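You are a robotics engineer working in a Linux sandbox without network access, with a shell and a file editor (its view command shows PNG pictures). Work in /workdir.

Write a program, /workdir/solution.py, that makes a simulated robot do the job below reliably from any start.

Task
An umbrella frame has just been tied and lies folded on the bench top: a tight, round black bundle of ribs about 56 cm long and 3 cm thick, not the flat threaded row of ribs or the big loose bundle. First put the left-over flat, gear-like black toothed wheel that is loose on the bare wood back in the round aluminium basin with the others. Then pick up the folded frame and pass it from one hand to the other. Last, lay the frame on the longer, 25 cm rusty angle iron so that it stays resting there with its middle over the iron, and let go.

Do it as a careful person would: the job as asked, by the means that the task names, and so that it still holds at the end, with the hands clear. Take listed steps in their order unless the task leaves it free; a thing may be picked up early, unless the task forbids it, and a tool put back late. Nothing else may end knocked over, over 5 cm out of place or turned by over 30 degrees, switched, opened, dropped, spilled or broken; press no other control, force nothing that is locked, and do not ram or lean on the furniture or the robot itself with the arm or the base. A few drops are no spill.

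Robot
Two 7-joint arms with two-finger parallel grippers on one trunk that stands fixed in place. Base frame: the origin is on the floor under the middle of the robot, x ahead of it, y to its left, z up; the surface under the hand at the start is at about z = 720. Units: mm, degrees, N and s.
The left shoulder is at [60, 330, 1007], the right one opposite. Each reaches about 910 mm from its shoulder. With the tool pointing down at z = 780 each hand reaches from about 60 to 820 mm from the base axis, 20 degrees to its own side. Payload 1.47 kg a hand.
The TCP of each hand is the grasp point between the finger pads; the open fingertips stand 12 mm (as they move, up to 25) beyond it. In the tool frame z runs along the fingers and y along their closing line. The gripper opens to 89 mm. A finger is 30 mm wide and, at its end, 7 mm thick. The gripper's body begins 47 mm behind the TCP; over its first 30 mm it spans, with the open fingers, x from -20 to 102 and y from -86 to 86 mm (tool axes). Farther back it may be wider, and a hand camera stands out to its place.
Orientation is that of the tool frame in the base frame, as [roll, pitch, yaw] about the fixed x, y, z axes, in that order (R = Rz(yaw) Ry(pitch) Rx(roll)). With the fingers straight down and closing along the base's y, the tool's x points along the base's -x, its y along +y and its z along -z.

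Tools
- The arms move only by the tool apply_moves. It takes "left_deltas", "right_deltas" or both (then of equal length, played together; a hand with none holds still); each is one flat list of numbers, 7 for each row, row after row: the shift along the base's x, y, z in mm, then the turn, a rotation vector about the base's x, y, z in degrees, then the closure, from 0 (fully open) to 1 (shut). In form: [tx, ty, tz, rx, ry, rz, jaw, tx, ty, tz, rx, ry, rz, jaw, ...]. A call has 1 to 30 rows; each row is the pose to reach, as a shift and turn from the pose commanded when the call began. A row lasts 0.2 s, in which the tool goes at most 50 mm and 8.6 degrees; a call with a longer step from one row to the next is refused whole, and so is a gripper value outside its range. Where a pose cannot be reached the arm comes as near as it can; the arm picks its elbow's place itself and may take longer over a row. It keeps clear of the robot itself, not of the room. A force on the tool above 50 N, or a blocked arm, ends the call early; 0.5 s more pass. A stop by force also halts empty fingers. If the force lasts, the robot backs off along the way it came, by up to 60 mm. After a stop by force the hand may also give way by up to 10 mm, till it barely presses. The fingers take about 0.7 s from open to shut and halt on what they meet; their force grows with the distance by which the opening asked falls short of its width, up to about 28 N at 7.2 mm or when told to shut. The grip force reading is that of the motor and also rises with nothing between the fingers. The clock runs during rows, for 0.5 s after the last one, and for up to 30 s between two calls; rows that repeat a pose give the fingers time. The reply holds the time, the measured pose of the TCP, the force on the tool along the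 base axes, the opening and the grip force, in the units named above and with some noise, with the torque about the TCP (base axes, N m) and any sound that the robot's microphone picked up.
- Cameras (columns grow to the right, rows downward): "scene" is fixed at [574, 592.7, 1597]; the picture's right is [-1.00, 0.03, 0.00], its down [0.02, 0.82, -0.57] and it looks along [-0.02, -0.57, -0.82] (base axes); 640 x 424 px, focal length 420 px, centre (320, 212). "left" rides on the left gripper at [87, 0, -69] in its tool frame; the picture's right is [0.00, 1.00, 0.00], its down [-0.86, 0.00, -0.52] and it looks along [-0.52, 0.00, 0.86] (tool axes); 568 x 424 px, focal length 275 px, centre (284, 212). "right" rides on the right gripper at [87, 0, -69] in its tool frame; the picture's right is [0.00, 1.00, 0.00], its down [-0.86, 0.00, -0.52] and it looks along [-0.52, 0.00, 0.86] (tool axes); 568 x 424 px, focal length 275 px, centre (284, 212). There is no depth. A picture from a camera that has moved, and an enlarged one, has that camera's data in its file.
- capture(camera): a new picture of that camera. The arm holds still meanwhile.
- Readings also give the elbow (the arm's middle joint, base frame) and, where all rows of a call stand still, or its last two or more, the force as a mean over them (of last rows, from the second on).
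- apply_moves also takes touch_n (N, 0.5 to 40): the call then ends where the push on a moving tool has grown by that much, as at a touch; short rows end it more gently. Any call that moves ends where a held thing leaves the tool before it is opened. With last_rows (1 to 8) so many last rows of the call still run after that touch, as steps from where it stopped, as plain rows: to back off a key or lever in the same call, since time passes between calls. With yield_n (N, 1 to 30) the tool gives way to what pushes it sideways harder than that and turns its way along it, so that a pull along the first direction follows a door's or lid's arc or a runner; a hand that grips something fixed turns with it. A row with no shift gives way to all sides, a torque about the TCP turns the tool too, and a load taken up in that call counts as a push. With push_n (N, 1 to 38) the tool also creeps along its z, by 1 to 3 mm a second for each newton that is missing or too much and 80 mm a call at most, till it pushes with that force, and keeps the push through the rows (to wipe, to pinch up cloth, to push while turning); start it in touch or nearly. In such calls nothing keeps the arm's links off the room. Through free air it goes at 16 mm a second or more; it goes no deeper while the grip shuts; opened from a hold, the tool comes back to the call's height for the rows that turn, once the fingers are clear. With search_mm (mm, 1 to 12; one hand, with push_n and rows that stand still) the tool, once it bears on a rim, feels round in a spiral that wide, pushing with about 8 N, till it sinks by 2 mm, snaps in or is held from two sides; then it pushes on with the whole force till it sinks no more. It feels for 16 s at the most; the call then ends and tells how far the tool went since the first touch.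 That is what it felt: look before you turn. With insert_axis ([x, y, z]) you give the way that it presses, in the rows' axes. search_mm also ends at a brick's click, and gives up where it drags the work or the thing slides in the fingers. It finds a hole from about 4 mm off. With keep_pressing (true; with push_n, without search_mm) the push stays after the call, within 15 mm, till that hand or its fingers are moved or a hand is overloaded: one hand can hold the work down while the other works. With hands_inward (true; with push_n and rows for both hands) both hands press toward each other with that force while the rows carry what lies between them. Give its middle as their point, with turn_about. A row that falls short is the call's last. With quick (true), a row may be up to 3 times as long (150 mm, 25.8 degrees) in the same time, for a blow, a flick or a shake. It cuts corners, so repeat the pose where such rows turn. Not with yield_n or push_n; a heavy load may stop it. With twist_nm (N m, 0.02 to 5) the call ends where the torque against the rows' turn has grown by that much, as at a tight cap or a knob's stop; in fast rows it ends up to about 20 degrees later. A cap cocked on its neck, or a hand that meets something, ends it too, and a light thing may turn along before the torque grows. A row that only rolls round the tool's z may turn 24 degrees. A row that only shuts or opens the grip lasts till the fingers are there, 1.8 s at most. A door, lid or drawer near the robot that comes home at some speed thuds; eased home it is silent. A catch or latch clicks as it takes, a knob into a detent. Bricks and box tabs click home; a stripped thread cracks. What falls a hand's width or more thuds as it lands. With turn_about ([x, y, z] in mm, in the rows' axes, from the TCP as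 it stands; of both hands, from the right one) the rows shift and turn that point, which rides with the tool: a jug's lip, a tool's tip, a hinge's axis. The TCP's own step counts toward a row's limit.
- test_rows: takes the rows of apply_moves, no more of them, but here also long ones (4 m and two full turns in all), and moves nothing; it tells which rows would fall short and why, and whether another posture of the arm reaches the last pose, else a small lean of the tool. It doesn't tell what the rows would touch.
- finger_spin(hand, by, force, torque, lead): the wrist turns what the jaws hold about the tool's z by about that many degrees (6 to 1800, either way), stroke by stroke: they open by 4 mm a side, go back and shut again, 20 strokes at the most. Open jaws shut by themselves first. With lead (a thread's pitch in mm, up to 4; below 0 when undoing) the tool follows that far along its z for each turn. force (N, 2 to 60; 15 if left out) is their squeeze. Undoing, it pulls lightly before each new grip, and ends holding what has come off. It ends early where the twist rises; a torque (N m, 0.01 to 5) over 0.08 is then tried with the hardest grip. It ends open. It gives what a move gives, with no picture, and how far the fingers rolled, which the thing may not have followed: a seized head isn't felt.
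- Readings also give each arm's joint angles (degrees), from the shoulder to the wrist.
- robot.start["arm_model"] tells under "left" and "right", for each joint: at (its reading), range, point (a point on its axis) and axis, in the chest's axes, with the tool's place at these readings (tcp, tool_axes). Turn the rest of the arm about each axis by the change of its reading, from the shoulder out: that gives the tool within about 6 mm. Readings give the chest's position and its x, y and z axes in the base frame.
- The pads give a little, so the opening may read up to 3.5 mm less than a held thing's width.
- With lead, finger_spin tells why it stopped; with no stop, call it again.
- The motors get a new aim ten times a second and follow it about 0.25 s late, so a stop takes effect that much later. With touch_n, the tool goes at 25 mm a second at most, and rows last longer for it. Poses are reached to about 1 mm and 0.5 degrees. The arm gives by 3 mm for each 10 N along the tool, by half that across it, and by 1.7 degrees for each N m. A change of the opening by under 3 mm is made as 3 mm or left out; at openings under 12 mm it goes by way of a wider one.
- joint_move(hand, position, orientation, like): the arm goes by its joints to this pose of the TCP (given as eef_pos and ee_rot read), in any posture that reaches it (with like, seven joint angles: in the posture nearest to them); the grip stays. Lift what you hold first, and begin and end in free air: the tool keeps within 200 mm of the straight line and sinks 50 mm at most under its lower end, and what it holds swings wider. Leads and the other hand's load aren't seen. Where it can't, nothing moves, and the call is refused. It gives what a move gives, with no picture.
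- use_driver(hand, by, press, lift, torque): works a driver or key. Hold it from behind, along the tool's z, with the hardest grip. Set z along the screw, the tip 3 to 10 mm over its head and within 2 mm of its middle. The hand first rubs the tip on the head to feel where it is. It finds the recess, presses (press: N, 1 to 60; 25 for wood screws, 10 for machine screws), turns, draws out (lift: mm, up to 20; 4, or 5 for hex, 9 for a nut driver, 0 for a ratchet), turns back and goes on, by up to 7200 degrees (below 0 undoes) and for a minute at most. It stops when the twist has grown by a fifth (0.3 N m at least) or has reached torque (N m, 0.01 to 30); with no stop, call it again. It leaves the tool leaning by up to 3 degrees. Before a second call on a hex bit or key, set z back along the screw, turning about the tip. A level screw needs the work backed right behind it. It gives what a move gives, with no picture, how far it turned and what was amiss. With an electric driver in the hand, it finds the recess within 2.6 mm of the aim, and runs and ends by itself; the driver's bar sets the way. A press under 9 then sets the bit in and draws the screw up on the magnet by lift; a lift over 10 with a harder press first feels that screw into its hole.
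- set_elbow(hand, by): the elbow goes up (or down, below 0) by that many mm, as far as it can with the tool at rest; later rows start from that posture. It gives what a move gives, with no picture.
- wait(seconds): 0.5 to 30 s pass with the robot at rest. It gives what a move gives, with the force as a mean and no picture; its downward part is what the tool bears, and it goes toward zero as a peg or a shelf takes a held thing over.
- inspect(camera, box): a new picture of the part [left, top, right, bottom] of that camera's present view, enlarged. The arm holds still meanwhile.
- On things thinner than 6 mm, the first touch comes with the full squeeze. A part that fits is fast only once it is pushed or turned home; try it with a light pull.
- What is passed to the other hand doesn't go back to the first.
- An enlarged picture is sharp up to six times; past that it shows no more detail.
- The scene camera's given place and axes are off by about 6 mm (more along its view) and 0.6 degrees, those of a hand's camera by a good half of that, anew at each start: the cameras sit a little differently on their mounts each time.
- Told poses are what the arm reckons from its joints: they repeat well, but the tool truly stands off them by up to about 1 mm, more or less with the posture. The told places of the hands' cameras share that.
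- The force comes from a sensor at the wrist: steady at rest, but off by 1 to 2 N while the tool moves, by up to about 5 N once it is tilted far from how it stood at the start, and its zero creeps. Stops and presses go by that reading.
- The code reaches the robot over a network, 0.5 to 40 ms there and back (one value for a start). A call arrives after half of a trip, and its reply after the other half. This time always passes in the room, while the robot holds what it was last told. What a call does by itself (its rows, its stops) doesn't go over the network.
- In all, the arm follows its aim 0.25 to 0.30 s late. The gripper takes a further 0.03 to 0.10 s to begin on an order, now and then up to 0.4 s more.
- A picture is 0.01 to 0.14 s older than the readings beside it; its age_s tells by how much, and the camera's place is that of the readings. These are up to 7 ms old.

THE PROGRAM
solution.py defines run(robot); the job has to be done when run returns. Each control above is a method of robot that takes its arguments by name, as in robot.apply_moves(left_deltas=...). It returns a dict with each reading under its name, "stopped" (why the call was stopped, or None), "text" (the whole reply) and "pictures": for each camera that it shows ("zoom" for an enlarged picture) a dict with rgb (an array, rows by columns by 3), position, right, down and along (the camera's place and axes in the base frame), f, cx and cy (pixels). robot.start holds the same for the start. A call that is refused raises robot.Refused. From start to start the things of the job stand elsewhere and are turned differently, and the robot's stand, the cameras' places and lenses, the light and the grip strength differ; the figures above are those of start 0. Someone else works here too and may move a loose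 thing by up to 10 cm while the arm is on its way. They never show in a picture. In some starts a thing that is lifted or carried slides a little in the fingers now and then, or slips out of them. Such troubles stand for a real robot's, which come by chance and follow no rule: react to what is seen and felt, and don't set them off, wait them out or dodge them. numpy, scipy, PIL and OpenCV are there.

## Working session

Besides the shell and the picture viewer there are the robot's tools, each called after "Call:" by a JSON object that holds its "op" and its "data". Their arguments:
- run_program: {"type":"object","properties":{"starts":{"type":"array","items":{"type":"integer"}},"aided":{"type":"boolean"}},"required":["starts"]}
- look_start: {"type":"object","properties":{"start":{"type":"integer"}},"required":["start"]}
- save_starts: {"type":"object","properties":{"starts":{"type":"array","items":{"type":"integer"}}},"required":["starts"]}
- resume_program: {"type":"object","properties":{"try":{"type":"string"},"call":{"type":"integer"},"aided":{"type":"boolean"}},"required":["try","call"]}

Start 0 reads:
clock: 0.0
left_eef_pos: [377.8, 104.4, 1091.4]
left_ee_rot: [179.9, 0.0, -179.9]
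left_wrist_force: [0.0, 0.0, 0.0]
left_wrist_torque: [0.0, 0.0, 0.0]
left_grip_width: 88.9
left_gripper_force: 0.1
left_joint angles: [43.5, -17.1, -6.8, 113.9, -2.1, 83.1, -142.6]
left_elbow: [37.8, 360.0, 1302.2]
right_eef_pos: [421.8, -191.5, 1044.1]
right_ee_rot: [-180.0, 0.1, 179.9]
right_wrist_force: [0.0, 0.0, 0.0]
right_wrist_torque: [0.0, 0.0, 0.0]
right_grip_width: 88.9
right_gripper_force: 0.1
right_joint angles: [82.1, -30.0, -48.7, 121.4, -22.5, 80.3, -138.4]
right_elbow: [83.1, -451.1, 1278.1]
chest position: [0.1, 0.2, 1007.0]
chest axes: [[1.0, -0.0002, 0.0], [0.0002, 1.0, 0.0], [0.0, 0.0, 1.0]]
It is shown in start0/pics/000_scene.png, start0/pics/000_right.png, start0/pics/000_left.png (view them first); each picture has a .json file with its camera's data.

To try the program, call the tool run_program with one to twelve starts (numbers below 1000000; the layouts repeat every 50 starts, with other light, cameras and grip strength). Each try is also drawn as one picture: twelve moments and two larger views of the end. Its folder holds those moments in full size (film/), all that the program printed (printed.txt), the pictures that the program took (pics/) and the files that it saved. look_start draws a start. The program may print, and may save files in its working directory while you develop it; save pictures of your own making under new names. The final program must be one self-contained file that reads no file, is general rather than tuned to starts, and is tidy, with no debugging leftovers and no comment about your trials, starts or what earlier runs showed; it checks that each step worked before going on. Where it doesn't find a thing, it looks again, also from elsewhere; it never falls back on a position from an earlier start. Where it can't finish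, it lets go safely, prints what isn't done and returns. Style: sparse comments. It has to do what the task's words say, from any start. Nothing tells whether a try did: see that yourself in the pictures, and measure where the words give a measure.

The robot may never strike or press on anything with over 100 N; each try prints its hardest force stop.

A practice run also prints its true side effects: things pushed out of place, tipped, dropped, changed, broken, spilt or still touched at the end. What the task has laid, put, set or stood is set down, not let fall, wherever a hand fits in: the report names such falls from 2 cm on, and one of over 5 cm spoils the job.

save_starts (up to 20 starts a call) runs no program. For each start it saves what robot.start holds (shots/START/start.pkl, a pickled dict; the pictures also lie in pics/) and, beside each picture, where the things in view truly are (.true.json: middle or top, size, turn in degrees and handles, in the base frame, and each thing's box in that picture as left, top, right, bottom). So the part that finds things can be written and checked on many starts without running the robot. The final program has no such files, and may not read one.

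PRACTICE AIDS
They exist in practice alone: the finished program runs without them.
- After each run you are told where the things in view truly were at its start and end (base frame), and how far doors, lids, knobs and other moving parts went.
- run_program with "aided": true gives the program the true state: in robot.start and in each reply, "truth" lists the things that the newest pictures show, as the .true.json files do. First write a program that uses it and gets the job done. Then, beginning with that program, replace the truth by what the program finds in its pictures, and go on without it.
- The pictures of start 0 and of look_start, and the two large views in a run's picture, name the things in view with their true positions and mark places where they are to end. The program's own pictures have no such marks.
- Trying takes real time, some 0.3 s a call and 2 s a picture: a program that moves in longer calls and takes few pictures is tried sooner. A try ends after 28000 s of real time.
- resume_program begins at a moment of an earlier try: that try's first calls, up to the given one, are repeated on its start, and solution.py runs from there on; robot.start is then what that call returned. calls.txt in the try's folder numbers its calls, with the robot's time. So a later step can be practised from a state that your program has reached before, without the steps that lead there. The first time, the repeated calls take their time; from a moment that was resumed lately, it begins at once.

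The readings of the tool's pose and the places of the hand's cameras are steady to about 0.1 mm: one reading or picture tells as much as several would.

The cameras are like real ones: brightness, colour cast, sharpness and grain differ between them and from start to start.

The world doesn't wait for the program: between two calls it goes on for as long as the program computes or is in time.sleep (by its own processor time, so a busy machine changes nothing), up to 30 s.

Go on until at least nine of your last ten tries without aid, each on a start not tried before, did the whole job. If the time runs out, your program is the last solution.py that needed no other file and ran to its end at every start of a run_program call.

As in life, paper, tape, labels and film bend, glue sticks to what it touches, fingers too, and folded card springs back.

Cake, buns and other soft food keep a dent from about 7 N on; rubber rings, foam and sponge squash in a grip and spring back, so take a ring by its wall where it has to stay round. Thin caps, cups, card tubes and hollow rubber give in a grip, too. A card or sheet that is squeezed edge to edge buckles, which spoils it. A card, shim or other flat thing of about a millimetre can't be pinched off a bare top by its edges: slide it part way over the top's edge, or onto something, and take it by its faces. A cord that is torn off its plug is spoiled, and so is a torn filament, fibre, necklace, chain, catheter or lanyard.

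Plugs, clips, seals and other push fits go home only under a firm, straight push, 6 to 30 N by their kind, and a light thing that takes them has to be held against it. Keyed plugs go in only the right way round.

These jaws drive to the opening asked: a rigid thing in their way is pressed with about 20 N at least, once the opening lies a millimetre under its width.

```bash
cd /workdir; ls -laR . | head -50; cat start0/pics/*.json; nproc; python3 -V; python3 -c "import cv2, scipy, numpy; print(cv2.__version__, scipy.__version__, numpy.__version__)"
```

```text
.:
total 16
drwxr-xr-x  4 agent agent 4096 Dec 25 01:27 .
drwxr-xr-x 22 root  root  4096 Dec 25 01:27 ..
drwxr-xr-x  2 agent agent 4096 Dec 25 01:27 pics
drwxr-xr-x  3 agent agent 4096 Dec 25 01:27 start0

./pics:
total 8
drwxr-xr-x 2 agent agent 4096 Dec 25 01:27 .
drwxr-xr-x 4 agent agent 4096 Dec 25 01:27 ..

./start0:
total 12
drwxr-xr-x 3 agent agent 4096 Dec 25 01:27 .
drwxr-xr-x 4 agent agent 4096 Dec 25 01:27 ..
drwxr-xr-x 2 agent agent 4096 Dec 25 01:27 pics

./start0/pics:
total 1176
drwxr-xr-x 2 agent agent   4096 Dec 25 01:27 .
drwxr-xr-x 3 agent agent   4096 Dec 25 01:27 ..
-rw-r--r-- 1 agent agent    194 Jan  1  1970 000_left.json
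-rw-r--r-- 1 agent agent 369503 Jan  1  1970 000_left.png
-rw-r--r-- 1 agent agent    195 Jan  1  1970 000_right.json
-rw-r--r-- 1 agent agent 344609 Jan  1  1970 000_right.png
-rw-r--r-- 1 agent agent    196 Jan  1  1970 000_scene.json
-rw-r--r-- 1 agent agent 460901 Jan  1  1970 000_scene.png
{"position": [291.4, 103.6, 1160.3], "right": [-0.0001, 1.0, 0.0023], "down": [0.8548, -0.0012, 0.5189], "along": [0.5189, 0.0021, -0.8548], "f": 275.4, "cx": 284.0, "cy": 212.0, "age_s": 0.031}{"position": [335.3, -191.3, 1114.0], "right": [0.0038, 1.0, 0.0009], "down": [0.8545, -0.0036, 0.5195], "along": [0.5195, -0.0013, -0.8545], "f": 275.4, "cx": 284.0, "cy": 212.0, "age_s": 0.035}{"position": [574.0, 592.7, 1597.0], "right": [-0.9996, 0.0273, 0.0], "down": [0.0223, 0.8189, -0.5735], "along": [-0.0156, -0.5733, -0.8192], "f": 419.5, "cx": 320.0, "cy": 212.0, "age_s": 0.043}2
Python 3.13.15
4.12.0 1.16.1 2.3.5
```

View /workdir/start0/pics/000_scene.png

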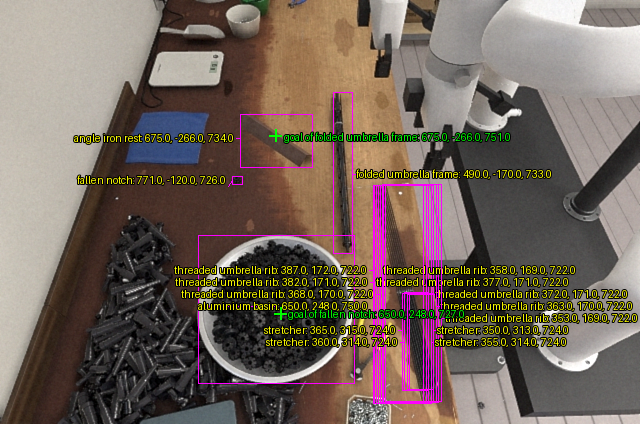

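View /workdir/start0/pics/000_right.png

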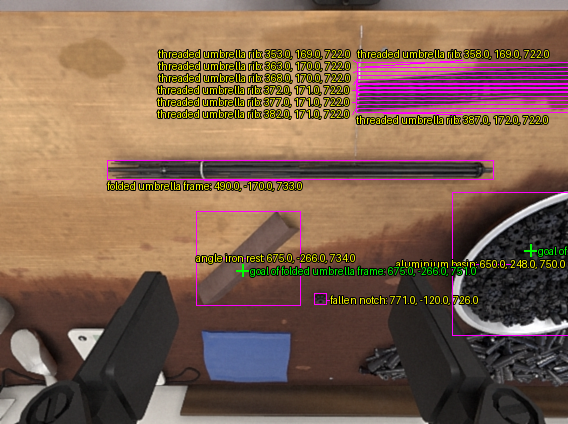

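View /workdir/start0/pics/000_left.png

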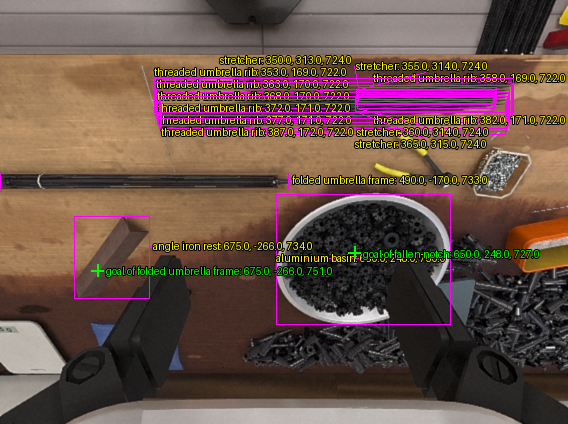

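Call:
{"op": "save_starts", "data": {"starts": [0,1,2,3,4,5,6,7,8,9,10,11,12,13,14,15,16,17,18,19]}}

```text
shots/0: start.pkl, pics/000_scene.true.json, pics/000_right.true.json, pics/000_left.true.json
shots/1: start.pkl, pics/000_scene.true.json, pics/000_right.true.json, pics/000_left.true.json
shots/2: start.pkl, pics/000_scene.true.json, pics/000_right.true.json, pics/000_left.true.json
shots/3: start.pkl, pics/000_scene.true.json, pics/000_right.true.json, pics/000_left.true.json
shots/4: start.pkl, pics/000_scene.true.json, pics/000_right.true.json, pics/000_left.true.json
shots/5: start.pkl, pics/000_scene.true.json, pics/000_right.true.json, pics/000_left.true.json
shots/6: start.pkl, pics/000_scene.true.json, pics/000_right.true.json, pics/000_left.true.json
shots/7: start.pkl, pics/000_scene.true.json, pics/000_right.true.json, pics/000_left.true.json
shots/8: start.pkl, pics/000_scene.true.json, pics/000_right.true.json, pics/000_left.true.json
shots/9: start.pkl, pics/000_scene.true.json, pics/000_right.true.json, pics/000_left.true.json
shots/10: start.pkl, pics/000_scene.true.json, pics/000_right.true.json, pics/000_left.true.json
shots/11: start.pkl, pics/000_scene.true.json, pics/000_right.true.json, pics/000_left.true.json
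shots/12: start.pkl, pics/000_scene.true.json, pics/000_right.true.json, pics/000_left.true.json
shots/13: start.pkl, pics/000_scene.true.json, pics/000_right.true.json, pics/000_left.true.json
shots/14: start.pkl, pics/000_scene.true.json, pics/000_right.true.json, pics/000_left.true.json
shots/15: start.pkl, pics/000_scene.true.json, pics/000_right.true.json, pics/000_left.true.json
shots/16: start.pkl, pics/000_scene.true.json, pics/000_right.true.json, pics/000_left.true.json
shots/17: start.pkl, pics/000_scene.true.json, pics/000_right.true.json, pics/000_left.true.json
shots/18: start.pkl, pics/000_scene.true.json, pics/000_right.true.json, pics/000_left.true.json
shots/19: start.pkl, pics/000_scene.true.json, pics/000_right.true.json, pics/000_left.true.json
```

```bash
cd /workdir; ls -R shots/0; cat shots/0/pics/000_scene.true.json; python3 -c "
import pickle
d=pickle.load(open('shots/0/start.pkl','rb'))
for k,v in d.items():
    if k=='pictures':
        for c,p in v.items(): print(c,{a:(b if a!='rgb' else b.shape) for a,b in p.items()})
    else: print(k,repr(v))
"
```

```text
shots/0:
pics
start.pkl

shots/0/pics:
000_left.json
000_left.png
000_left.true.json
000_right.json
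000_right.png
000_right.true.json
000_scene.json
000_scene.png
000_scene.true.json
{"time_s": 0.0, "things": [{"name": "fallen notch", "centre": [771.0, -120.0, 726.0], "size": [24.0, 24.0, 13.0], "yaw": -131.0, "tilt": 0, "foot_top_z": [720.0, 733.0], "box": [232, 176, 242, 184]}, {"name": "aluminium basin", "centre": [650.0, 248.0, 750.0], "size": [320.0, 320.0, 60.0], "yaw": -90.0, "tilt": 0, "foot_top_z": [720.0, 780.0], "box": [198, 235, 354, 383]}, {"name": "folded umbrella frame", "centre": [490.0, -170.0, 733.0], "size": [560.0, 26.0, 26.0], "yaw": -90.0, "tilt": 0, "foot_top_z": [720.0, 746.0], "box": [333, 92, 352, 253]}, {"name": "angle iron rest", "centre": [675.0, -266.0, 734.0], "size": [241.0, 56.0, 28.0], "yaw": 137.0, "tilt": 0, "foot_top_z": [720.0, 748.0], "box": [240, 114, 312, 167]}, {"name": "threaded umbrella rib", "centre": [372.0, 171.0, 722.0], "size": [537.0, 4.0, 3.0], "yaw": 95.0, "tilt": 90, "foot_top_z": [719.0, 724.0], "box": [378, 185, 431, 403]}, {"name": "threaded umbrella rib", "centre": [368.0, 170.0, 722.0], "size": [537.0, 4.0, 3.0], "yaw": 95.0, "tilt": 90, "foot_top_z": [719.0, 724.0], "box": [380, 185, 433, 402]}, {"name": "threaded umbrella rib", "centre": [377.0, 171.0, 722.0], "size": [537.0, 4.0, 3.0], "yaw": 95.0, "tilt": 90, "foot_top_z": [719.0, 724.0], "box": [376, 185, 428, 403]}, {"name": "threaded umbrella rib", "centre": [363.0, 170.0, 722.0], "size": [537.0, 4.0, 3.0], "yaw": 95.0, "tilt": 90, "foot_top_z": [719.0, 724.0], "box": [382, 184, 436, 402]}, {"name": "threaded umbrella rib", "centre": [382.0, 171.0, 722.0], "size": [537.0, 4.0, 3.0], "yaw": 95.0, "tilt": 90, "foot_top_z": [719.0, 724.0], "box": [374, 185, 426, 403]}, {"name": "threaded umbrella rib", "centre": [358.0, 169.0, 722.0], "size": [537.0, 4.0, 3.0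], "yaw": 95.0, "tilt": 90, "foot_top_z": [719.0, 724.0], "box": [383, 184, 438, 402]}, {"name": "threaded umbrella rib", "centre": [387.0, 172.0, 722.0], "size": [537.0, 4.0, 3.0], "yaw": 95.0, "tilt": 90, "foot_top_z": [719.0, 724.0], "box": [373, 185, 423, 403]}, {"name": "threaded umbrella rib", "centre": [353.0, 169.0, 722.0], "size": [537.0, 4.0, 3.0], "yaw": 95.0, "tilt": 90, "foot_top_z": [719.0, 724.0], "box": [385, 184, 441, 401]}, {"name": "stretcher", "centre": [360.0, 314.0, 724.0], "moves": "turns", "axis": [1.0, 0.08, 0.0], "pivot": [369.0, 209.0, 724.0], "now": -0.0, "shut_open": [0.0, 165.0], "box": [404, 292, 428, 390]}, {"name": "stretcher", "centre": [355.0, 314.0, 724.0], "moves": "turns", "axis": [1.0, 0.08, 0.0], "pivot": [364.0, 209.0, 724.0], "now": -0.0, "shut_open": [0.0, 165.0], "box": [407, 294, 431, 389]}, {"name": "stretcher", "centre": [365.0, 315.0, 724.0], "moves": "turns", "axis": [1.0, 0.08, 0.0], "pivot": [374.0, 209.0, 724.0], "now": -0.0, "shut_open": [0.0, 165.0], "box": [402, 293, 426, 390]}, {"name": "stretcher", "centre": [350.0, 313.0, 724.0], "moves": "turns", "axis": [1.0, 0.08, 0.0], "pivot": [359.0, 208.0, 724.0], "now": -0.0, "shut_open": [0.0, 165.0], "box": [409, 293, 433, 389]}]}stopped None
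text 'clock: 0.0\nleft_eef_pos: [377.8, 104.4, 1091.4]\nleft_ee_rot: [179.9, 0.0, -179.9]\nleft_wrist_force: [0.0, 0.0, 0.0]\nleft_wrist_torque: [0.0, 0.0, 0.0]\nleft_grip_width: 88.9\nleft_gripper_force: 0.1\nleft_joint angles: [43.5, -17.1, -6.8, 113.9, -2.1, 83.1, -142.6]\nleft_elbow: [37.8, 360.0, 1302.2]\nright_eef_pos: [421.8, -191.5, 1044.1]\nright_ee_rot: [-180.0, 0.1, 179.9]\nright_wrist_force: [0.0, 0.0, 0.0]\nright_wrist_torque: [0.0, 0.0, 0.0]\nright_grip_width: 88.9\nright_gripper_force: 0.1\nright_joint angles: [82.1, -30.0, -48.7, 121.4, -22.5, 80.3, -138.4]\nright_elbow: [83.1, -451.1, 1278.1]\nchest position: [0.1, 0.2, 1007.0]\nchest axes: [[1.0, -0.0002, 0.0], [0.0002, 1.0, 0.0], [0.0, 0.0, 1.0]]'
clock 0.0
left_eef_pos [377.8, 104.4, 1091.4]
left_ee_rot [179.9, 0.0, -179.9]
left_wrist_force [0.0, 0.0, 0.0]
left_wrist_torque [0.0, 0.0, 0.0]
left_grip_width 88.9
left_gripper_force 0.1
left_joint angles [43.5, -17.1, -6.8, 113.9, -2.1, 83.1, -142.6]
left_elbow [37.8, 360.0, 1302.2]
right_eef_pos [421.8, -191.5, 1044.1]
right_ee_rot [-180.0, 0.1, 179.9]
right_wrist_force [0.0, 0.0, 0.0]
right_wrist_torque [0.0, 0.0, 0.0]
right_grip_width 88.9
right_gripper_force 0.1
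right_joint angles [82.1, -30.0, -48.7, 121.4, -22.5, 80.3, -138.4]
right_elbow [83.1, -451.1, 1278.1]
chest position [0.1, 0.2, 1007.0]
chest axes [[1.0, -0.0002, 0.0], [0.0002, 1.0, 0.0], [0.0, 0.0, 1.0]]
scene {'position': array([ 574. ,  592.7, 1597. ]), 'right': array([-0.9996,  0.0273,  0.    ]), 'down': array([ 0.0223,  0.8189, -0.5735]), 'along': array([-0.0156, -0.5733, -0.8192]), 'f': 419.5, 'cx': 320.0, 'cy': 212.0, 'age_s': 0.043, 'rgb': (424, 640, 3)}
right {'position': array([ 335.3, -191.3, 1114. ]), 'right': array([3.8e-03, 1.0e+00, 9.0e-04]), 'down': array([ 0.8545, -0.0036,  0.5195]), 'along': array([ 0.5195, -0.0013, -0.8545]), 'f': 275.4, 'cx': 284.0, 'cy': 212.0, 'age_s': 0.035, 'rgb': (424, 568, 3)}
left {'position': array([ 291.4,  103.6, 1160.3]), 'right': array([-1.0e-04,  1.0e+00,  2.3e-03]), 'down': array([ 0.8548, -0.0012,  0.5189]), 'along': array([ 0.5189,  0.0021, -0.8548]), 'f': 275.4, 'cx': 284.0, 'cy': 212.0, 'age_s': 0.031, 'rgb': (424, 568, 3)}
arm_model {'left': {'at': [43.52, -17.15, -6.76, 113.94, -2.08, 83.1, -142.6], 'range': [[-175.0, 175.0], [-116.0, 118.0], [-175.0, 175.0], [-3.0, 181.0], [-175.0, 175.0], [-95.0, 178.0], [-175.0, 175.0]], 'point': [[60.0, 330.0, 0.0], [60.0, 330.0, 0.0], [-2.6, 389.5, 280.0], [37.7, 359.7, 295.3], [317.3, 150.1, 331.1], [317.3, 150.1, 331.1], [377.8, 104.2, 234.1]], 'axis': [[0.0, 0.0, -1.0], [0.6886, 0.7252, 0.0], [0.2138, -0.203, -0.9555], [0.6022, 0.7976, -0.0347], [-0.7897, 0.6016, 0.1201], [0.6061, 0.7954, 0.0013], [-0.0008, -0.001, 1.0]], 'slides': [False, False, False, False, False, False, False], 'tcp': [377.9, 104.3, 84.3], 'tool_axes': [[-1.0, -0.0016, -0.0008], [-0.0016, 1.0, 0.001], [0.0008, 0.001, -1.0]]}, 'right': {'at': [82.11, -30.04, -48.74, 121.35, -22.51, 80.28, -138.39], 'range':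 [[-175.0, 175.0], [-116.0, 118.0], [-175.0, 175.0], [-3.0, 181.0], [-175.0, 175.0], [-95.0, 178.0], [-175.0, 175.0]], 'point': [[60.0, -330.0, 0.0], [60.0, -330.0, 0.0], [39.9, -475.3, 253.6], [83.1, -451.0, 271.0], [364.7, -241.6, 283.9], [364.7, -241.6, 283.9], [421.7, -191.4, 186.9]], 'axis': [[0.0, 0.0, 1.0], [-0.9905, 0.1373, 0.0], [-0.0687, -0.4959, 0.8657], [-0.5638, 0.7352, 0.3763], [0.7386, 0.6528, -0.1685], [-0.6624, 0.7492, -0.0012], [0.0011, -0.0006, -1.0]], 'slides': [False, False, False, False, False, False, False], 'tcp': [421.9, -191.5, 37.1], 'tool_axes': [[-1.0, 0.0023, -0.0011], [0.0023, 1.0, -0.0006], [0.0011, -0.0006, -1.0]]}}
```

Call:
{"op": "save_starts", "data": {"starts": [20,21,22,23,24,25,26,27,28,29]}}

```text
shots/20: start.pkl, pics/000_scene.true.json, pics/000_right.true.json, pics/000_left.true.json
shots/21: start.pkl, pics/000_scene.true.json, pics/000_right.true.json, pics/000_left.true.json
shots/22: start.pkl, pics/000_scene.true.json, pics/000_right.true.json, pics/000_left.true.json
shots/23: start.pkl, pics/000_scene.true.json, pics/000_right.true.json, pics/000_left.true.json
shots/24: start.pkl, pics/000_scene.true.json, pics/000_right.true.json, pics/000_left.true.json
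shots/25: start.pkl, pics/000_scene.true.json, pics/000_right.true.json, pics/000_left.true.json
shots/26: start.pkl, pics/000_scene.true.json, pics/000_right.true.json, pics/000_left.true.json
shots/27: start.pkl, pics/000_scene.true.json, pics/000_right.true.json, pics/000_left.true.json
shots/28: start.pkl, pics/000_scene.true.json, pics/000_right.true.json, pics/000_left.true.json
shots/29: start.pkl, pics/000_scene.true.json, pics/000_right.true.json, pics/000_left.true.json
```

```bash
cd /workdir; mkdir -p dev; cat > dev/common.py <<'E'
import pickle, json, numpy as np, cv2, glob, os
def load(s):
    d=pickle.load(open(f'/workdir/shots/{s}/start.pkl','rb'))
    T={}
    for c in ('scene','left','right'):
        for t in json.load(open(f'/workdir/shots/{s}/pics/000_{c}.true.json'))['things']:
            T.setdefault(t['name'],t)
    return d,T
def starts(): return sorted(int(os.path.basename(p)) for p in glob.glob('/workdir/shots/*'))
def save(name,rgb): cv2.imwrite(f'/workdir/dev/{name}.png',np.ascontiguousarray(rgb[...,::-1]))
def grid(ims,n):
    h=max(i.shape[0] for i in ims); w=max(i.shape[1] for i in ims)
    rows=(len(ims)+n-1)//n
    out=np.zeros((rows*h,n*w,3),np.uint8)
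    for k,i in enumerate(ims):
        if i.ndim==2: i=np.dstack([i]*3)
        out[k//n*h:k//n*h+i.shape[0],k%n*w:k%n*w+i.shape[1]]=i
    return out
E
cd dev; python3 -c "
from common import *
for s in starts():
    d,T=load(s)
    f=lambda n:(T[n]['centre'],T[n]['yaw']) if n in T else None
    print(s,f('fallen notch'),f('aluminium basin')[0],f('folded umbrella frame'),f('angle iron rest'),f('threaded umbrella rib'),d['left_eef_pos'],d['right_eef_pos'],d['pictures']['scene']['position'], set(T)-{'fallen notch','aluminium basin','folded umbrella frame','angle iron rest','threaded umbrella rib','stretcher'})
    print('    ',[T[n]['size'] for n in ('fallen notch','aluminium basin','folded umbrella frame','angle iron rest') if n in T], d['chest position'],d['left_ee_rot'],d['right_ee_rot'])
save('g0',grid([load(s)[0]['pictures']['scene']['rgb'] for s in range(9)],3))
"
```

```text
0 ([771.0, -120.0, 726.0], -131.0) [650.0, 248.0, 750.0] ([490.0, -170.0, 733.0], -90.0) ([675.0, -266.0, 734.0], 137.0) ([372.0, 171.0, 722.0], 95.0) [377.8, 104.4, 1091.4] [421.8, -191.5, 1044.1] [ 574.   592.7 1597. ] set()
     [[24.0, 24.0, 13.0], [320.0, 320.0, 60.0], [560.0, 26.0, 26.0], [241.0, 56.0, 28.0]] [0.1, 0.2, 1007.0] [179.9, 0.0, -179.9] [-180.0, 0.1, 179.9]
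1 ([676.0, -123.0, 726.0], -167.0) [550.0, 248.0, 750.0] ([390.0, -170.0, 733.0], -90.0) ([541.0, -462.0, 734.0], -159.0) ([287.0, 172.0, 722.0], 95.0) [387.3, 56.6, 1085.8] [374.4, -272.2, 1097.7] [ 928.6 1005.1 1566.2] {'yellow long-shanked nippers'}
     [[24.0, 24.0, 13.0], [320.0, 320.0, 60.0], [560.0, 26.0, 26.0], [241.0, 56.0, 28.0]] [0.1, 0.2, 1007.0] [-180.0, 0.0, 179.9] [180.0, 0.0, 180.0]
2 ([537.0, -46.0, 726.0], -7.0) [550.0, 298.0, 750.0] ([390.0, -120.0, 733.0], -90.0) ([715.0, -230.0, 734.0], 102.0) ([287.0, 222.0, 722.0], 95.0) [353.2, 169.3, 1095.4] [413.9, -207.2, 1043.3] [ 839.5 -639.9 1479.7] {'yellow long-shanked nippers', 'handle of the yellow long-shanked nippers'}
     [[24.0, 24.0, 13.0], [320.0, 320.0, 60.0], [560.0, 26.0, 26.0], [241.0, 56.0, 28.0]] [-0.1, 0.0, 1007.1] [-180.0, 0.0, 179.9] [-180.0, 0.0, 179.9]
3 ([548.0, -81.0, 726.0], -109.0) [600.0, 248.0, 750.0] ([440.0, -170.0, 733.0], -90.0) ([544.0, -446.0, 734.0], -67.0) ([337.0, 172.0, 722.0], 95.0) [443.8, 132.0, 1033.6] [390.1, -247.9, 1095.8] [ 787.1 -744.2 1574. ] {'yellow long-shanked nippers', 'handle of the yellow long-shanked nippers'}
     [[24.0, 24.0, 13.0], [320.0, 320.0, 60.0], [560.0, 26.0, 26.0], [241.0, 56.0, 28.0]] [-0.1, -0.1, 1006.9] [180.0, 0.0, 180.0] [-179.9, 0.0, -179.9]
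4 ([587.0, -14.0, 726.0], 177.0) [600.0, 248.0, 750.0] ([440.0, -170.0, 733.0], -90.0) ([662.0, -274.0, 734.0], 160.0) ([337.0, 172.0, 722.0], 95.0) [371.2, 124.1, 1069.4] [407.1, -219.6, 1046.0] [ 865.   722.6 1364.3] {'yellow long-shanked nippers'}
     [[24.0, 24.0, 13.0], [320.0, 320.0, 60.0], [560.0, 26.0, 26.0], [241.0, 56.0, 28.0]] [0.1, 0.0, 1006.8] [180.0, 0.0, 179.9] [-180.0, 0.1, -179.9]
5 ([397.0, 40.0, 726.0], -94.0) [600.0, 248.0, 750.0] ([440.0, -170.0, 733.0], -90.0) ([525.0, -173.0, 734.0], -86.0) ([337.0, 172.0, 722.0], 95.0) [454.3, 197.3, 1025.2] [442.8, -133.2, 992.9] [ 898.2  772.9 1784.7] {'yellow long-shanked nippers', 'handle of the yellow long-shanked nippers'}
     [[24.0, 24.0, 13.0], [320.0, 320.0, 60.0], [560.0, 26.0, 26.0], [241.0, 56.0, 28.0]] [-0.0, 0.0, 1007.0] [-180.0, -0.1, -179.9] [-180.0, -0.1, -180.0]
6 ([484.0, -89.0, 726.0], -163.0) [600.0, 248.0, 750.0] ([440.0, -170.0, 733.0], -90.0) ([667.0, -436.0, 734.0], 23.0) ([337.0, 172.0, 722.0], 95.0) [487.9, 79.3, 1004.5] [467.8, -351.4, 1029.0] [ 912.9  489.7 1666.2] {'yellow long-shanked nippers', 'handle of the yellow long-shanked nippers'}
     [[24.0, 24.0, 13.0], [320.0, 320.0, 60.0], [560.0, 26.0, 26.0], [241.0, 56.0, 28.0]] [0.1, 0.0, 1007.1] [-180.0, 0.0, -180.0] [179.6, 0.0, -180.0]
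7 ([448.0, 5.0, 726.0], -110.0) [650.0, 248.0, 750.0] ([490.0, -170.0, 733.0], -90.0) ([702.0, -128.0, 734.0], 29.0) ([387.0, 172.0, 722.0], 95.0) [405.2, 223.5, 1085.3] [359.1, -156.6, 1093.3] [ 538.9 -589.9 1623.4] set()
     [[24.0, 24.0, 13.0], [320.0, 320.0, 60.0], [560.0, 26.0, 26.0], [241.0, 56.0, 28.0]] [-0.1, -0.2, 1007.0] [-180.0, 0.0, 180.0] [-180.0, 0.1, -180.0]
8 ([822.0, 105.0, 726.0], -81.0) [650.0, 298.0, 750.0] ([490.0, -120.0, 733.0], -90.0) ([642.0, -208.0, 734.0], 36.0) ([387.0, 222.0, 722.0], 95.0) [423.9, 183.8, 1034.8] [379.7, -96.7, 1078.8] [ 904.4  632.7 1542.9] {'yellow long-shanked nippers'}
     [[24.0, 24.0, 13.0], [320.0, 320.0, 60.0], [560.0, 26.0, 26.0], [241.0, 56.0, 28.0]] [-0.2, 0.1, 1007.1] [-179.9, 0.0, -180.0] [180.0, 0.0, 180.0]
9 ([446.0, -203.0, 726.0], -112.0) [550.0, 198.0, 750.0] ([390.0, -220.0, 733.0], -90.0) ([600.0, -117.0, 734.0], 6.0) ([287.0, 122.0, 722.0], 95.0) [448.3, 115.6, 1034.4] [445.7, -238.9, 1099.9] [  834.7 -1095.1  1549.9] {'yellow long-shanked nippers', 'handle of the yellow long-shanked nippers'}
     [[24.0, 24.0, 13.0], [320.0, 320.0, 60.0], [560.0, 26.0, 26.0], [241.0, 56.0, 28.0]] [0.1, -0.0, 1006.8] [-180.0, 0.0, -180.0] [180.0, -0.1, -180.0]
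10 ([612.0, -165.0, 726.0], 137.0) [600.0, 198.0, 750.0] ([440.0, -220.0, 733.0], -90.0) ([744.0, -432.0, 734.0], 101.0) ([337.0, 122.0, 722.0], 95.0) [445.6, 125.0, 1049.0] [396.3, -238.9, 1080.0] [ 718.2  498.7 1679.8] {'yellow long-shanked nippers', 'handle of the yellow long-shanked nippers'}
     [[24.0, 24.0, 13.0], [320.0, 320.0, 60.0], [560.0, 26.0, 26.0], [241.0, 56.0, 28.0]] [-0.0, 0.1, 1007.0] [180.0, 0.0, 180.0] [180.0, 0.0, 180.0]
11 ([606.0, -145.0, 726.0], -120.0) [650.0, 248.0, 750.0] ([490.0, -170.0, 733.0], -90.0) ([740.0, -438.0, 734.0], 46.0) ([387.0, 172.0, 722.0], 95.0) [447.8, 116.8, 1046.7] [479.0, -340.4, 1028.7] [ 983.7  619.  1543.8] {'yellow long-shanked nippers', 'handle of the yellow long-shanked nippers'}
     [[24.0, 24.0, 13.0], [320.0, 320.0, 60.0], [560.0, 26.0, 26.0], [241.0, 56.0, 28.0]] [0.1, 0.1, 1007.2] [-179.9, 0.0, 180.0] [180.0, 0.0, 180.0]
12 ([592.0, -71.0, 726.0], -102.0) [600.0, 248.0, 750.0] ([440.0, -170.0, 733.0], -90.0) ([758.0, -141.0, 734.0], -99.0) ([337.0, 172.0, 722.0], 95.0) [434.5, 158.5, 1025.5] [417.2, -201.5, 1027.1] [ 932.7  684.6 1913.4] {'yellow long-shanked nippers', 'handle of the yellow long-shanked nippers'}
     [[24.0, 24.0, 13.0], [320.0, 320.0, 60.0], [560.0, 26.0, 26.0], [241.0, 56.0, 28.0]] [-0.0, 0.0, 1007.0] [179.8, 0.1, 179.8] [180.0, 0.1, -180.0]
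13 ([645.0, 29.0, 726.0], 168.0) [600.0, 298.0, 750.0] ([440.0, -120.0, 733.0], -90.0) ([782.0, -54.0, 734.0], -8.0) ([337.0, 222.0, 722.0], 95.0) [388.2, 252.4, 1065.3] [372.4, -120.0, 1075.3] [ 899.1 -538.  1615.4] {'yellow long-shanked nippers', 'handle of the yellow long-shanked nippers'}
     [[24.0, 24.0, 13.0], [320.0, 320.0, 60.0], [560.0, 26.0, 26.0], [241.0, 56.0, 28.0]] [-0.1, -0.1, 1007.0] [179.9, 0.1, 179.9] [179.7, -0.1, 179.9]
14 ([784.0, -40.0, 726.0], 144.0) [650.0, 198.0, 750.0] ([490.0, -220.0, 733.0], -90.0) ([660.0, -165.0, 734.0], -24.0) ([387.0, 122.0, 722.0], 95.0) [442.2, 137.4, 1064.2] [428.4, -175.2, 997.7] [ 833.6 -819.  1398.5] {'yellow long-shanked nippers', 'handle of the yellow long-shanked nippers'}
     [[24.0, 24.0, 13.0], [320.0, 320.0, 60.0], [560.0, 26.0, 26.0], [241.0, 56.0, 28.0]] [0.1, 0.0, 1006.9] [-180.0, 0.0, -180.0] [-179.9, 0.0, 180.0]
15 ([403.0, 189.0, 726.0], -51.0) [600.0, 298.0, 750.0] ([440.0, -120.0, 733.0], -90.0) ([663.0, -308.0, 734.0], 155.0) ([337.0, 222.0, 722.0], 95.0) [413.5, 207.7, 1082.9] [439.6, -144.2, 993.6] [ 827.  1151.  1558.5] {'yellow long-shanked nippers', 'handle of the yellow long-shanked nippers'}
     [[24.0, 24.0, 13.0], [320.0, 320.0, 60.0], [560.0, 26.0, 26.0], [241.0, 56.0, 28.0]] [-0.0, -0.2, 1007.0] [180.0, 0.0, 180.0] [179.8, 0.1, -179.8]
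16 ([562.0, -140.0, 726.0], 79.0) [600.0, 298.0, 750.0] ([445.0, -162.0, 733.0], -91.0) ([679.0, -130.0, 734.0], 60.0) ([337.0, 222.0, 722.0], 95.0) [438.7, 147.4, 1053.1] [443.2, -133.1, 1007.5] [ 820.9 -625.4 1540.2] {'yellow long-shanked nippers', 'handle of the yellow long-shanked nippers'}
     [[24.0, 24.0, 13.0], [320.0, 320.0, 60.0], [560.0, 26.0, 26.0], [241.0, 56.0, 28.0]] [-0.1, 0.1, 1006.9] [-180.0, 0.0, 180.0] [180.0, -0.1, 179.9]
17 ([524.0, -232.0, 726.0], 117.0) [550.0, 198.0, 750.0] ([390.0, -220.0, 733.0], -90.0) ([549.0, -395.0, 734.0], -109.0) ([287.0, 122.0, 722.0], 95.0) [388.2, 50.8, 1087.9] [389.6, -249.7, 1084.2] [ 694.  -684.6 1594.9] {'yellow long-shanked nippers', 'handle of the yellow long-shanked nippers'}
     [[24.0, 24.0, 13.0], [320.0, 320.0, 60.0], [560.0, 26.0, 26.0], [241.0, 56.0, 28.0]] [-0.1, 0.0, 1007.0] [-180.0, 0.3, 179.7] [-180.0, 0.1, 180.0]
18 ([384.0, 63.0, 726.0], 153.0) [600.0, 298.0, 750.0] ([440.0, -120.0, 733.0], -90.0) ([622.0, -209.0, 734.0], -107.0) ([337.0, 222.0, 722.0], 95.0) [448.8, 289.5, 1009.6] [447.2, -118.9, 1003.7] [ 932.9 -396.9 1556.7] {'yellow long-shanked nippers', 'handle of the yellow long-shanked nippers'}
     [[24.0, 24.0, 13.0], [320.0, 320.0, 60.0], [560.0, 26.0, 26.0], [241.0, 56.0, 28.0]] [0.1, 0.0, 1006.9] [180.0, 0.1, -180.0] [-180.0, 0.0, -179.9]
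19 ([529.0, -46.0, 726.0], -138.0) [550.0, 248.0, 750.0] ([390.0, -170.0, 733.0], -90.0) ([313.0, -248.0, 734.0], 99.0) ([287.0, 172.0, 722.0], 95.0) [377.2, 104.9, 1065.9] [432.2, -164.1, 1028.5] [ 731.  -576.7 1546.7] {'yellow long-shanked nippers', 'handle of the yellow long-shanked nippers'}
     [[24.0, 24.0, 13.0], [320.0, 320.0, 60.0], [560.0, 26.0, 26.0], [241.0, 56.0, 28.0]] [-0.2, 0.1, 1007.0] [179.9, 0.0, -180.0] [180.0, 0.0, -179.7]
20 ([692.0, -55.0, 726.0], 104.0) [600.0, 298.0, 750.0] ([440.0, -120.0, 733.0], -90.0) ([694.0, -393.0, 734.0], -53.0) ([337.0, 222.0, 722.0], 95.0) [435.7, 156.9, 1000.9] [420.4, -193.4, 1024.3] [ 734.7 -864.3 1435.3] {'yellow long-shanked nippers', 'handle of the yellow long-shanked nippers'}
     [[24.0, 24.0, 13.0], [320.0, 320.0, 60.0], [560.0, 26.0, 26.0], [241.0, 56.0, 28.0]] [0.0, -0.1, 1007.1] [-180.0, 0.0, -180.0] [180.0, 0.0, -180.0]
21 ([557.0, -72.0, 726.0], -147.0) [650.0, 248.0, 750.0] ([494.0, -247.0, 733.0], -93.0) ([622.0, -377.0, 734.0], 117.0) ([387.0, 172.0, 722.0], 95.0) [451.9, 99.5, 1009.9] [482.4, -310.2, 1018.7] [ 866.2  715.9 1907.6] {'yellow long-shanked nippers', 'handle of the yellow long-shanked nippers'}
     [[24.0, 24.0, 13.0], [320.0, 320.0, 60.0], [560.0, 26.0, 26.0], [241.0, 56.0, 28.0]] [0.3, 0.2, 1007.0] [-180.0, 0.0, 180.0] [-180.0, 0.0, -180.0]
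22 ([519.0, -40.0, 726.0], 119.0) [550.0, 298.0, 750.0] ([390.0, -120.0, 733.0], -90.0) ([702.0, -68.0, 734.0], -72.0) ([287.0, 222.0, 722.0], 95.0) [458.4, 286.8, 1036.9] [491.6, -119.3, 991.2] [ 863.1 -530.7 1562.6] {'yellow long-shanked nippers', 'handle of the yellow long-shanked nippers'}
     [[24.0, 24.0, 13.0], [320.0, 320.0, 60.0], [560.0, 26.0, 26.0], [241.0, 56.0, 28.0]] [0.0, -0.0, 1006.8] [180.0, 0.1, -180.0] [-179.9, 0.0, 180.0]
23 ([436.0, -188.0, 726.0], 1.0) [550.0, 198.0, 750.0] ([390.0, -220.0, 733.0], -90.0) ([699.0, -386.0, 734.0], 90.0) ([287.0, 122.0, 722.0], 95.0) [382.1, 84.8, 1075.6] [435.8, -360.5, 990.4] [ 133.5  714.4 1398.8] {'yellow long-shanked nippers', 'handle of the yellow long-shanked nippers'}
     [[24.0, 24.0, 13.0], [320.0, 320.0, 60.0], [560.0, 26.0, 26.0], [241.0, 56.0, 28.0]] [-0.0, -0.1, 1007.0] [180.0, 0.0, -180.0] [-179.9, 0.0, 180.0]
24 ([746.0, -97.0, 726.0], 166.0) [600.0, 198.0, 750.0] ([440.0, -220.0, 733.0], -90.0) ([657.0, -328.0, 734.0], -158.0) ([337.0, 122.0, 722.0], 95.0) [452.5, 98.8, 1026.9] [383.0, -260.0, 1088.9] [ 831.  -621.  1606.8] {'yellow long-shanked nippers', 'handle of the yellow long-shanked nippers'}
     [[24.0, 24.0, 13.0], [320.0, 320.0, 60.0], [560.0, 26.0, 26.0], [241.0, 56.0, 28.0]] [0.0, 0.0, 1007.1] [-180.0, 0.0, -179.9] [180.0, 0.1, 180.0]
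25 ([334.0, -45.0, 726.0], 65.0) [550.0, 248.0, 750.0] ([390.0, -170.0, 733.0], -90.0) ([656.0, -66.0, 734.0], -124.0) ([287.0, 172.0, 722.0], 95.0) [450.3, 290.0, 991.6] [435.3, -159.0, 1066.0] [ 885.7  300.9 1623.2] {'clear rivet box', 'yellow long-shanked nippers', 'handle of the yellow long-shanked nippers'}
     [[24.0, 24.0, 13.0], [320.0, 320.0, 60.0], [560.0, 26.0, 26.0], [241.0, 56.0, 28.0]] [-0.2, -0.0, 1007.2] [-180.0, 0.0, -180.0] [180.0, 0.1, 179.9]
26 ([519.0, -106.0, 726.0], -118.0) [600.0, 198.0, 750.0] ([440.0, -220.0, 733.0], -90.0) ([637.0, -463.0, 734.0], -168.0) ([337.0, 122.0, 722.0], 95.0) [382.6, 84.1, 1083.2] [402.1, -229.6, 1048.4] [ 691.1  649.5 1538. ] {'yellow long-shanked nippers'}
     [[24.0, 24.0, 13.0], [320.0, 320.0, 60.0], [560.0, 26.0, 26.0], [241.0, 56.0, 28.0]] [0.1, 0.2, 1007.0] [179.9, 0.0, -179.8] [-179.8, 0.1, 179.9]
27 ([644.0, -149.0, 726.0], 113.0) [550.0, 198.0, 750.0] ([390.0, -220.0, 733.0], -90.0) ([607.0, -363.0, 734.0], -72.0) ([287.0, 122.0, 722.0], 95.0) [385.9, 64.7, 1093.3] [410.0, -215.5, 1036.4] [ 790.3  598.6 1485.3] {'yellow long-shanked nippers', 'handle of the yellow long-shanked nippers'}
     [[24.0, 24.0, 13.0], [320.0, 320.0, 60.0], [560.0, 26.0, 26.0], [241.0, 56.0, 28.0]] [-0.1, -0.1, 1007.0] [-179.9, 0.0, 179.9] [180.0, 0.1, 179.9]
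28 ([658.0, 42.0, 726.0], -39.0) [550.0, 248.0, 750.0] ([390.0, -170.0, 733.0], -90.0) ([622.0, -192.0, 734.0], 149.0) ([287.0, 172.0, 722.0], 95.0) [424.7, 183.9, 1021.0] [428.9, -174.0, 1030.4] [ 791.1 -739.3 1427. ] {'yellow long-shanked nippers', 'handle of the yellow long-shanked nippers'}
     [[24.0, 24.0, 13.0], [320.0, 320.0, 60.0], [560.0, 26.0, 26.0], [241.0, 56.0, 28.0]] [0.1, -0.1, 1007.1] [-180.0, 0.0, -180.0] [-180.0, 0.0, -180.0]
29 ([685.0, -12.0, 726.0], -147.0) [650.0, 248.0, 750.0] ([490.0, -170.0, 733.0], -90.0) ([724.0, -217.0, 734.0], 102.0) ([387.0, 172.0, 722.0], 95.0) [411.4, 211.6, 1071.3] [586.1, -307.2, 1007.8] [ 484.9 1040.2 1600.8] set()
     [[24.0, 24.0, 13.0], [320.0, 320.0, 60.0], [560.0, 26.0, 26.0], [241.0, 56.0, 28.0]] [-0.0, -0.0, 1006.9] [-180.0, 0.0, 180.0] [180.0, 0.1, 179.9]
```

View /workdir/dev/g0.png

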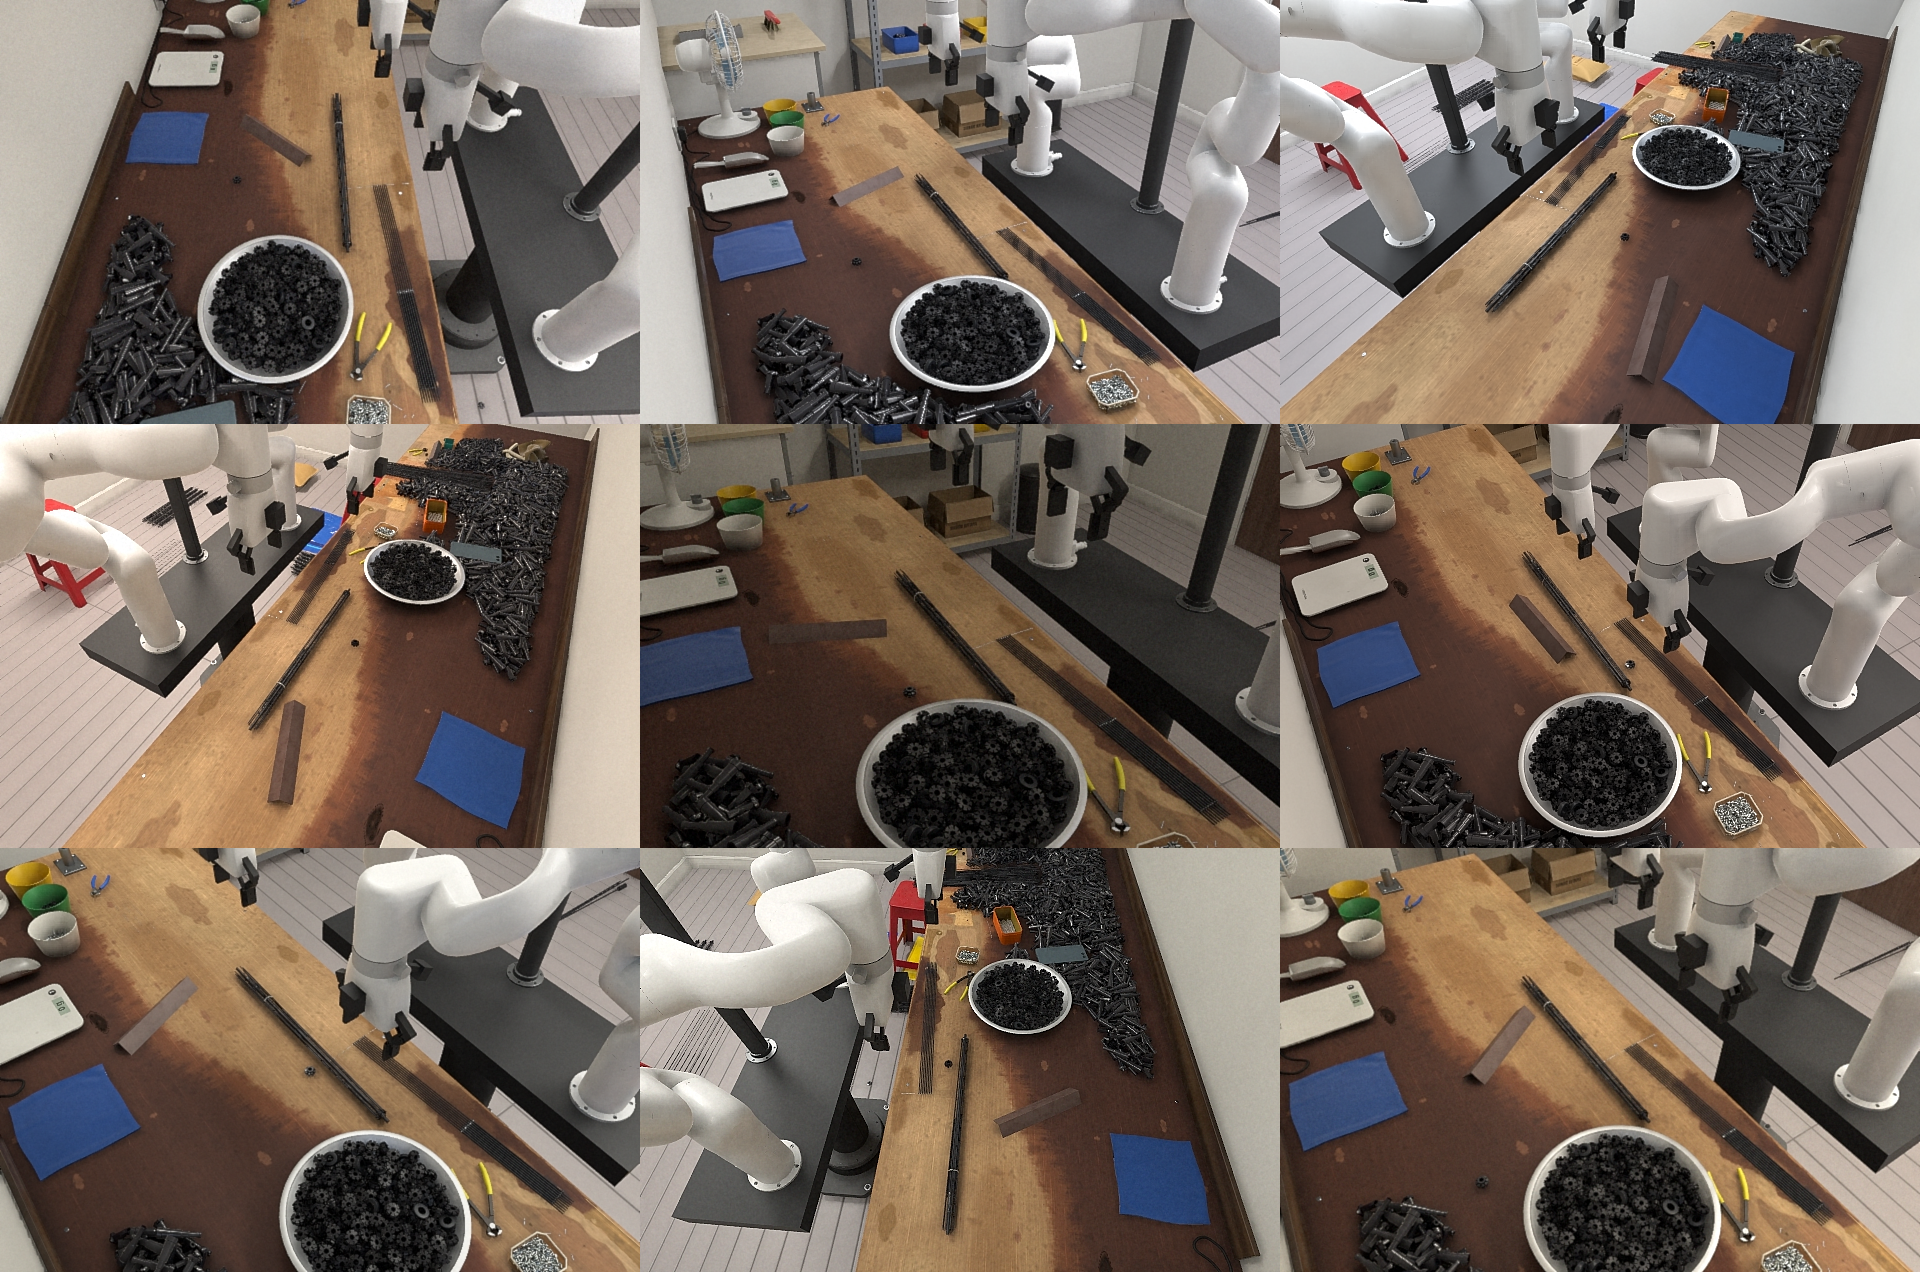

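```bash
cd /workdir/dev; python3 -c "
from common import *
ims=[]
for s in [2,3,5,7,8,9,12,18]:
    d,T=load(s)
    for c in ('scene','right'):
        th=[t for t in json.load(open(f'/workdir/shots/{s}/pics/000_{c}.true.json'))['things'] if t['name']=='angle iron rest']
        if not th: continue
        b=th[0]['box']; cx,cy=(b[0]+b[2])//2,(b[1]+b[3])//2
        im=cv2.getRectSubPix(d['pictures'][c]['rgb'],(150,150),(cx,cy))
        ims.append(cv2.resize(im,None,fx=3,fy=3,interpolation=cv2.INTER_CUBIC))
save('g1',grid(ims,4))
save('g2',grid([load(s)[0]['pictures'][c]['rgb'] for s in (19,15,9,25) for c in ('scene','left','right')],3))
"
```

```text
(no output)
```

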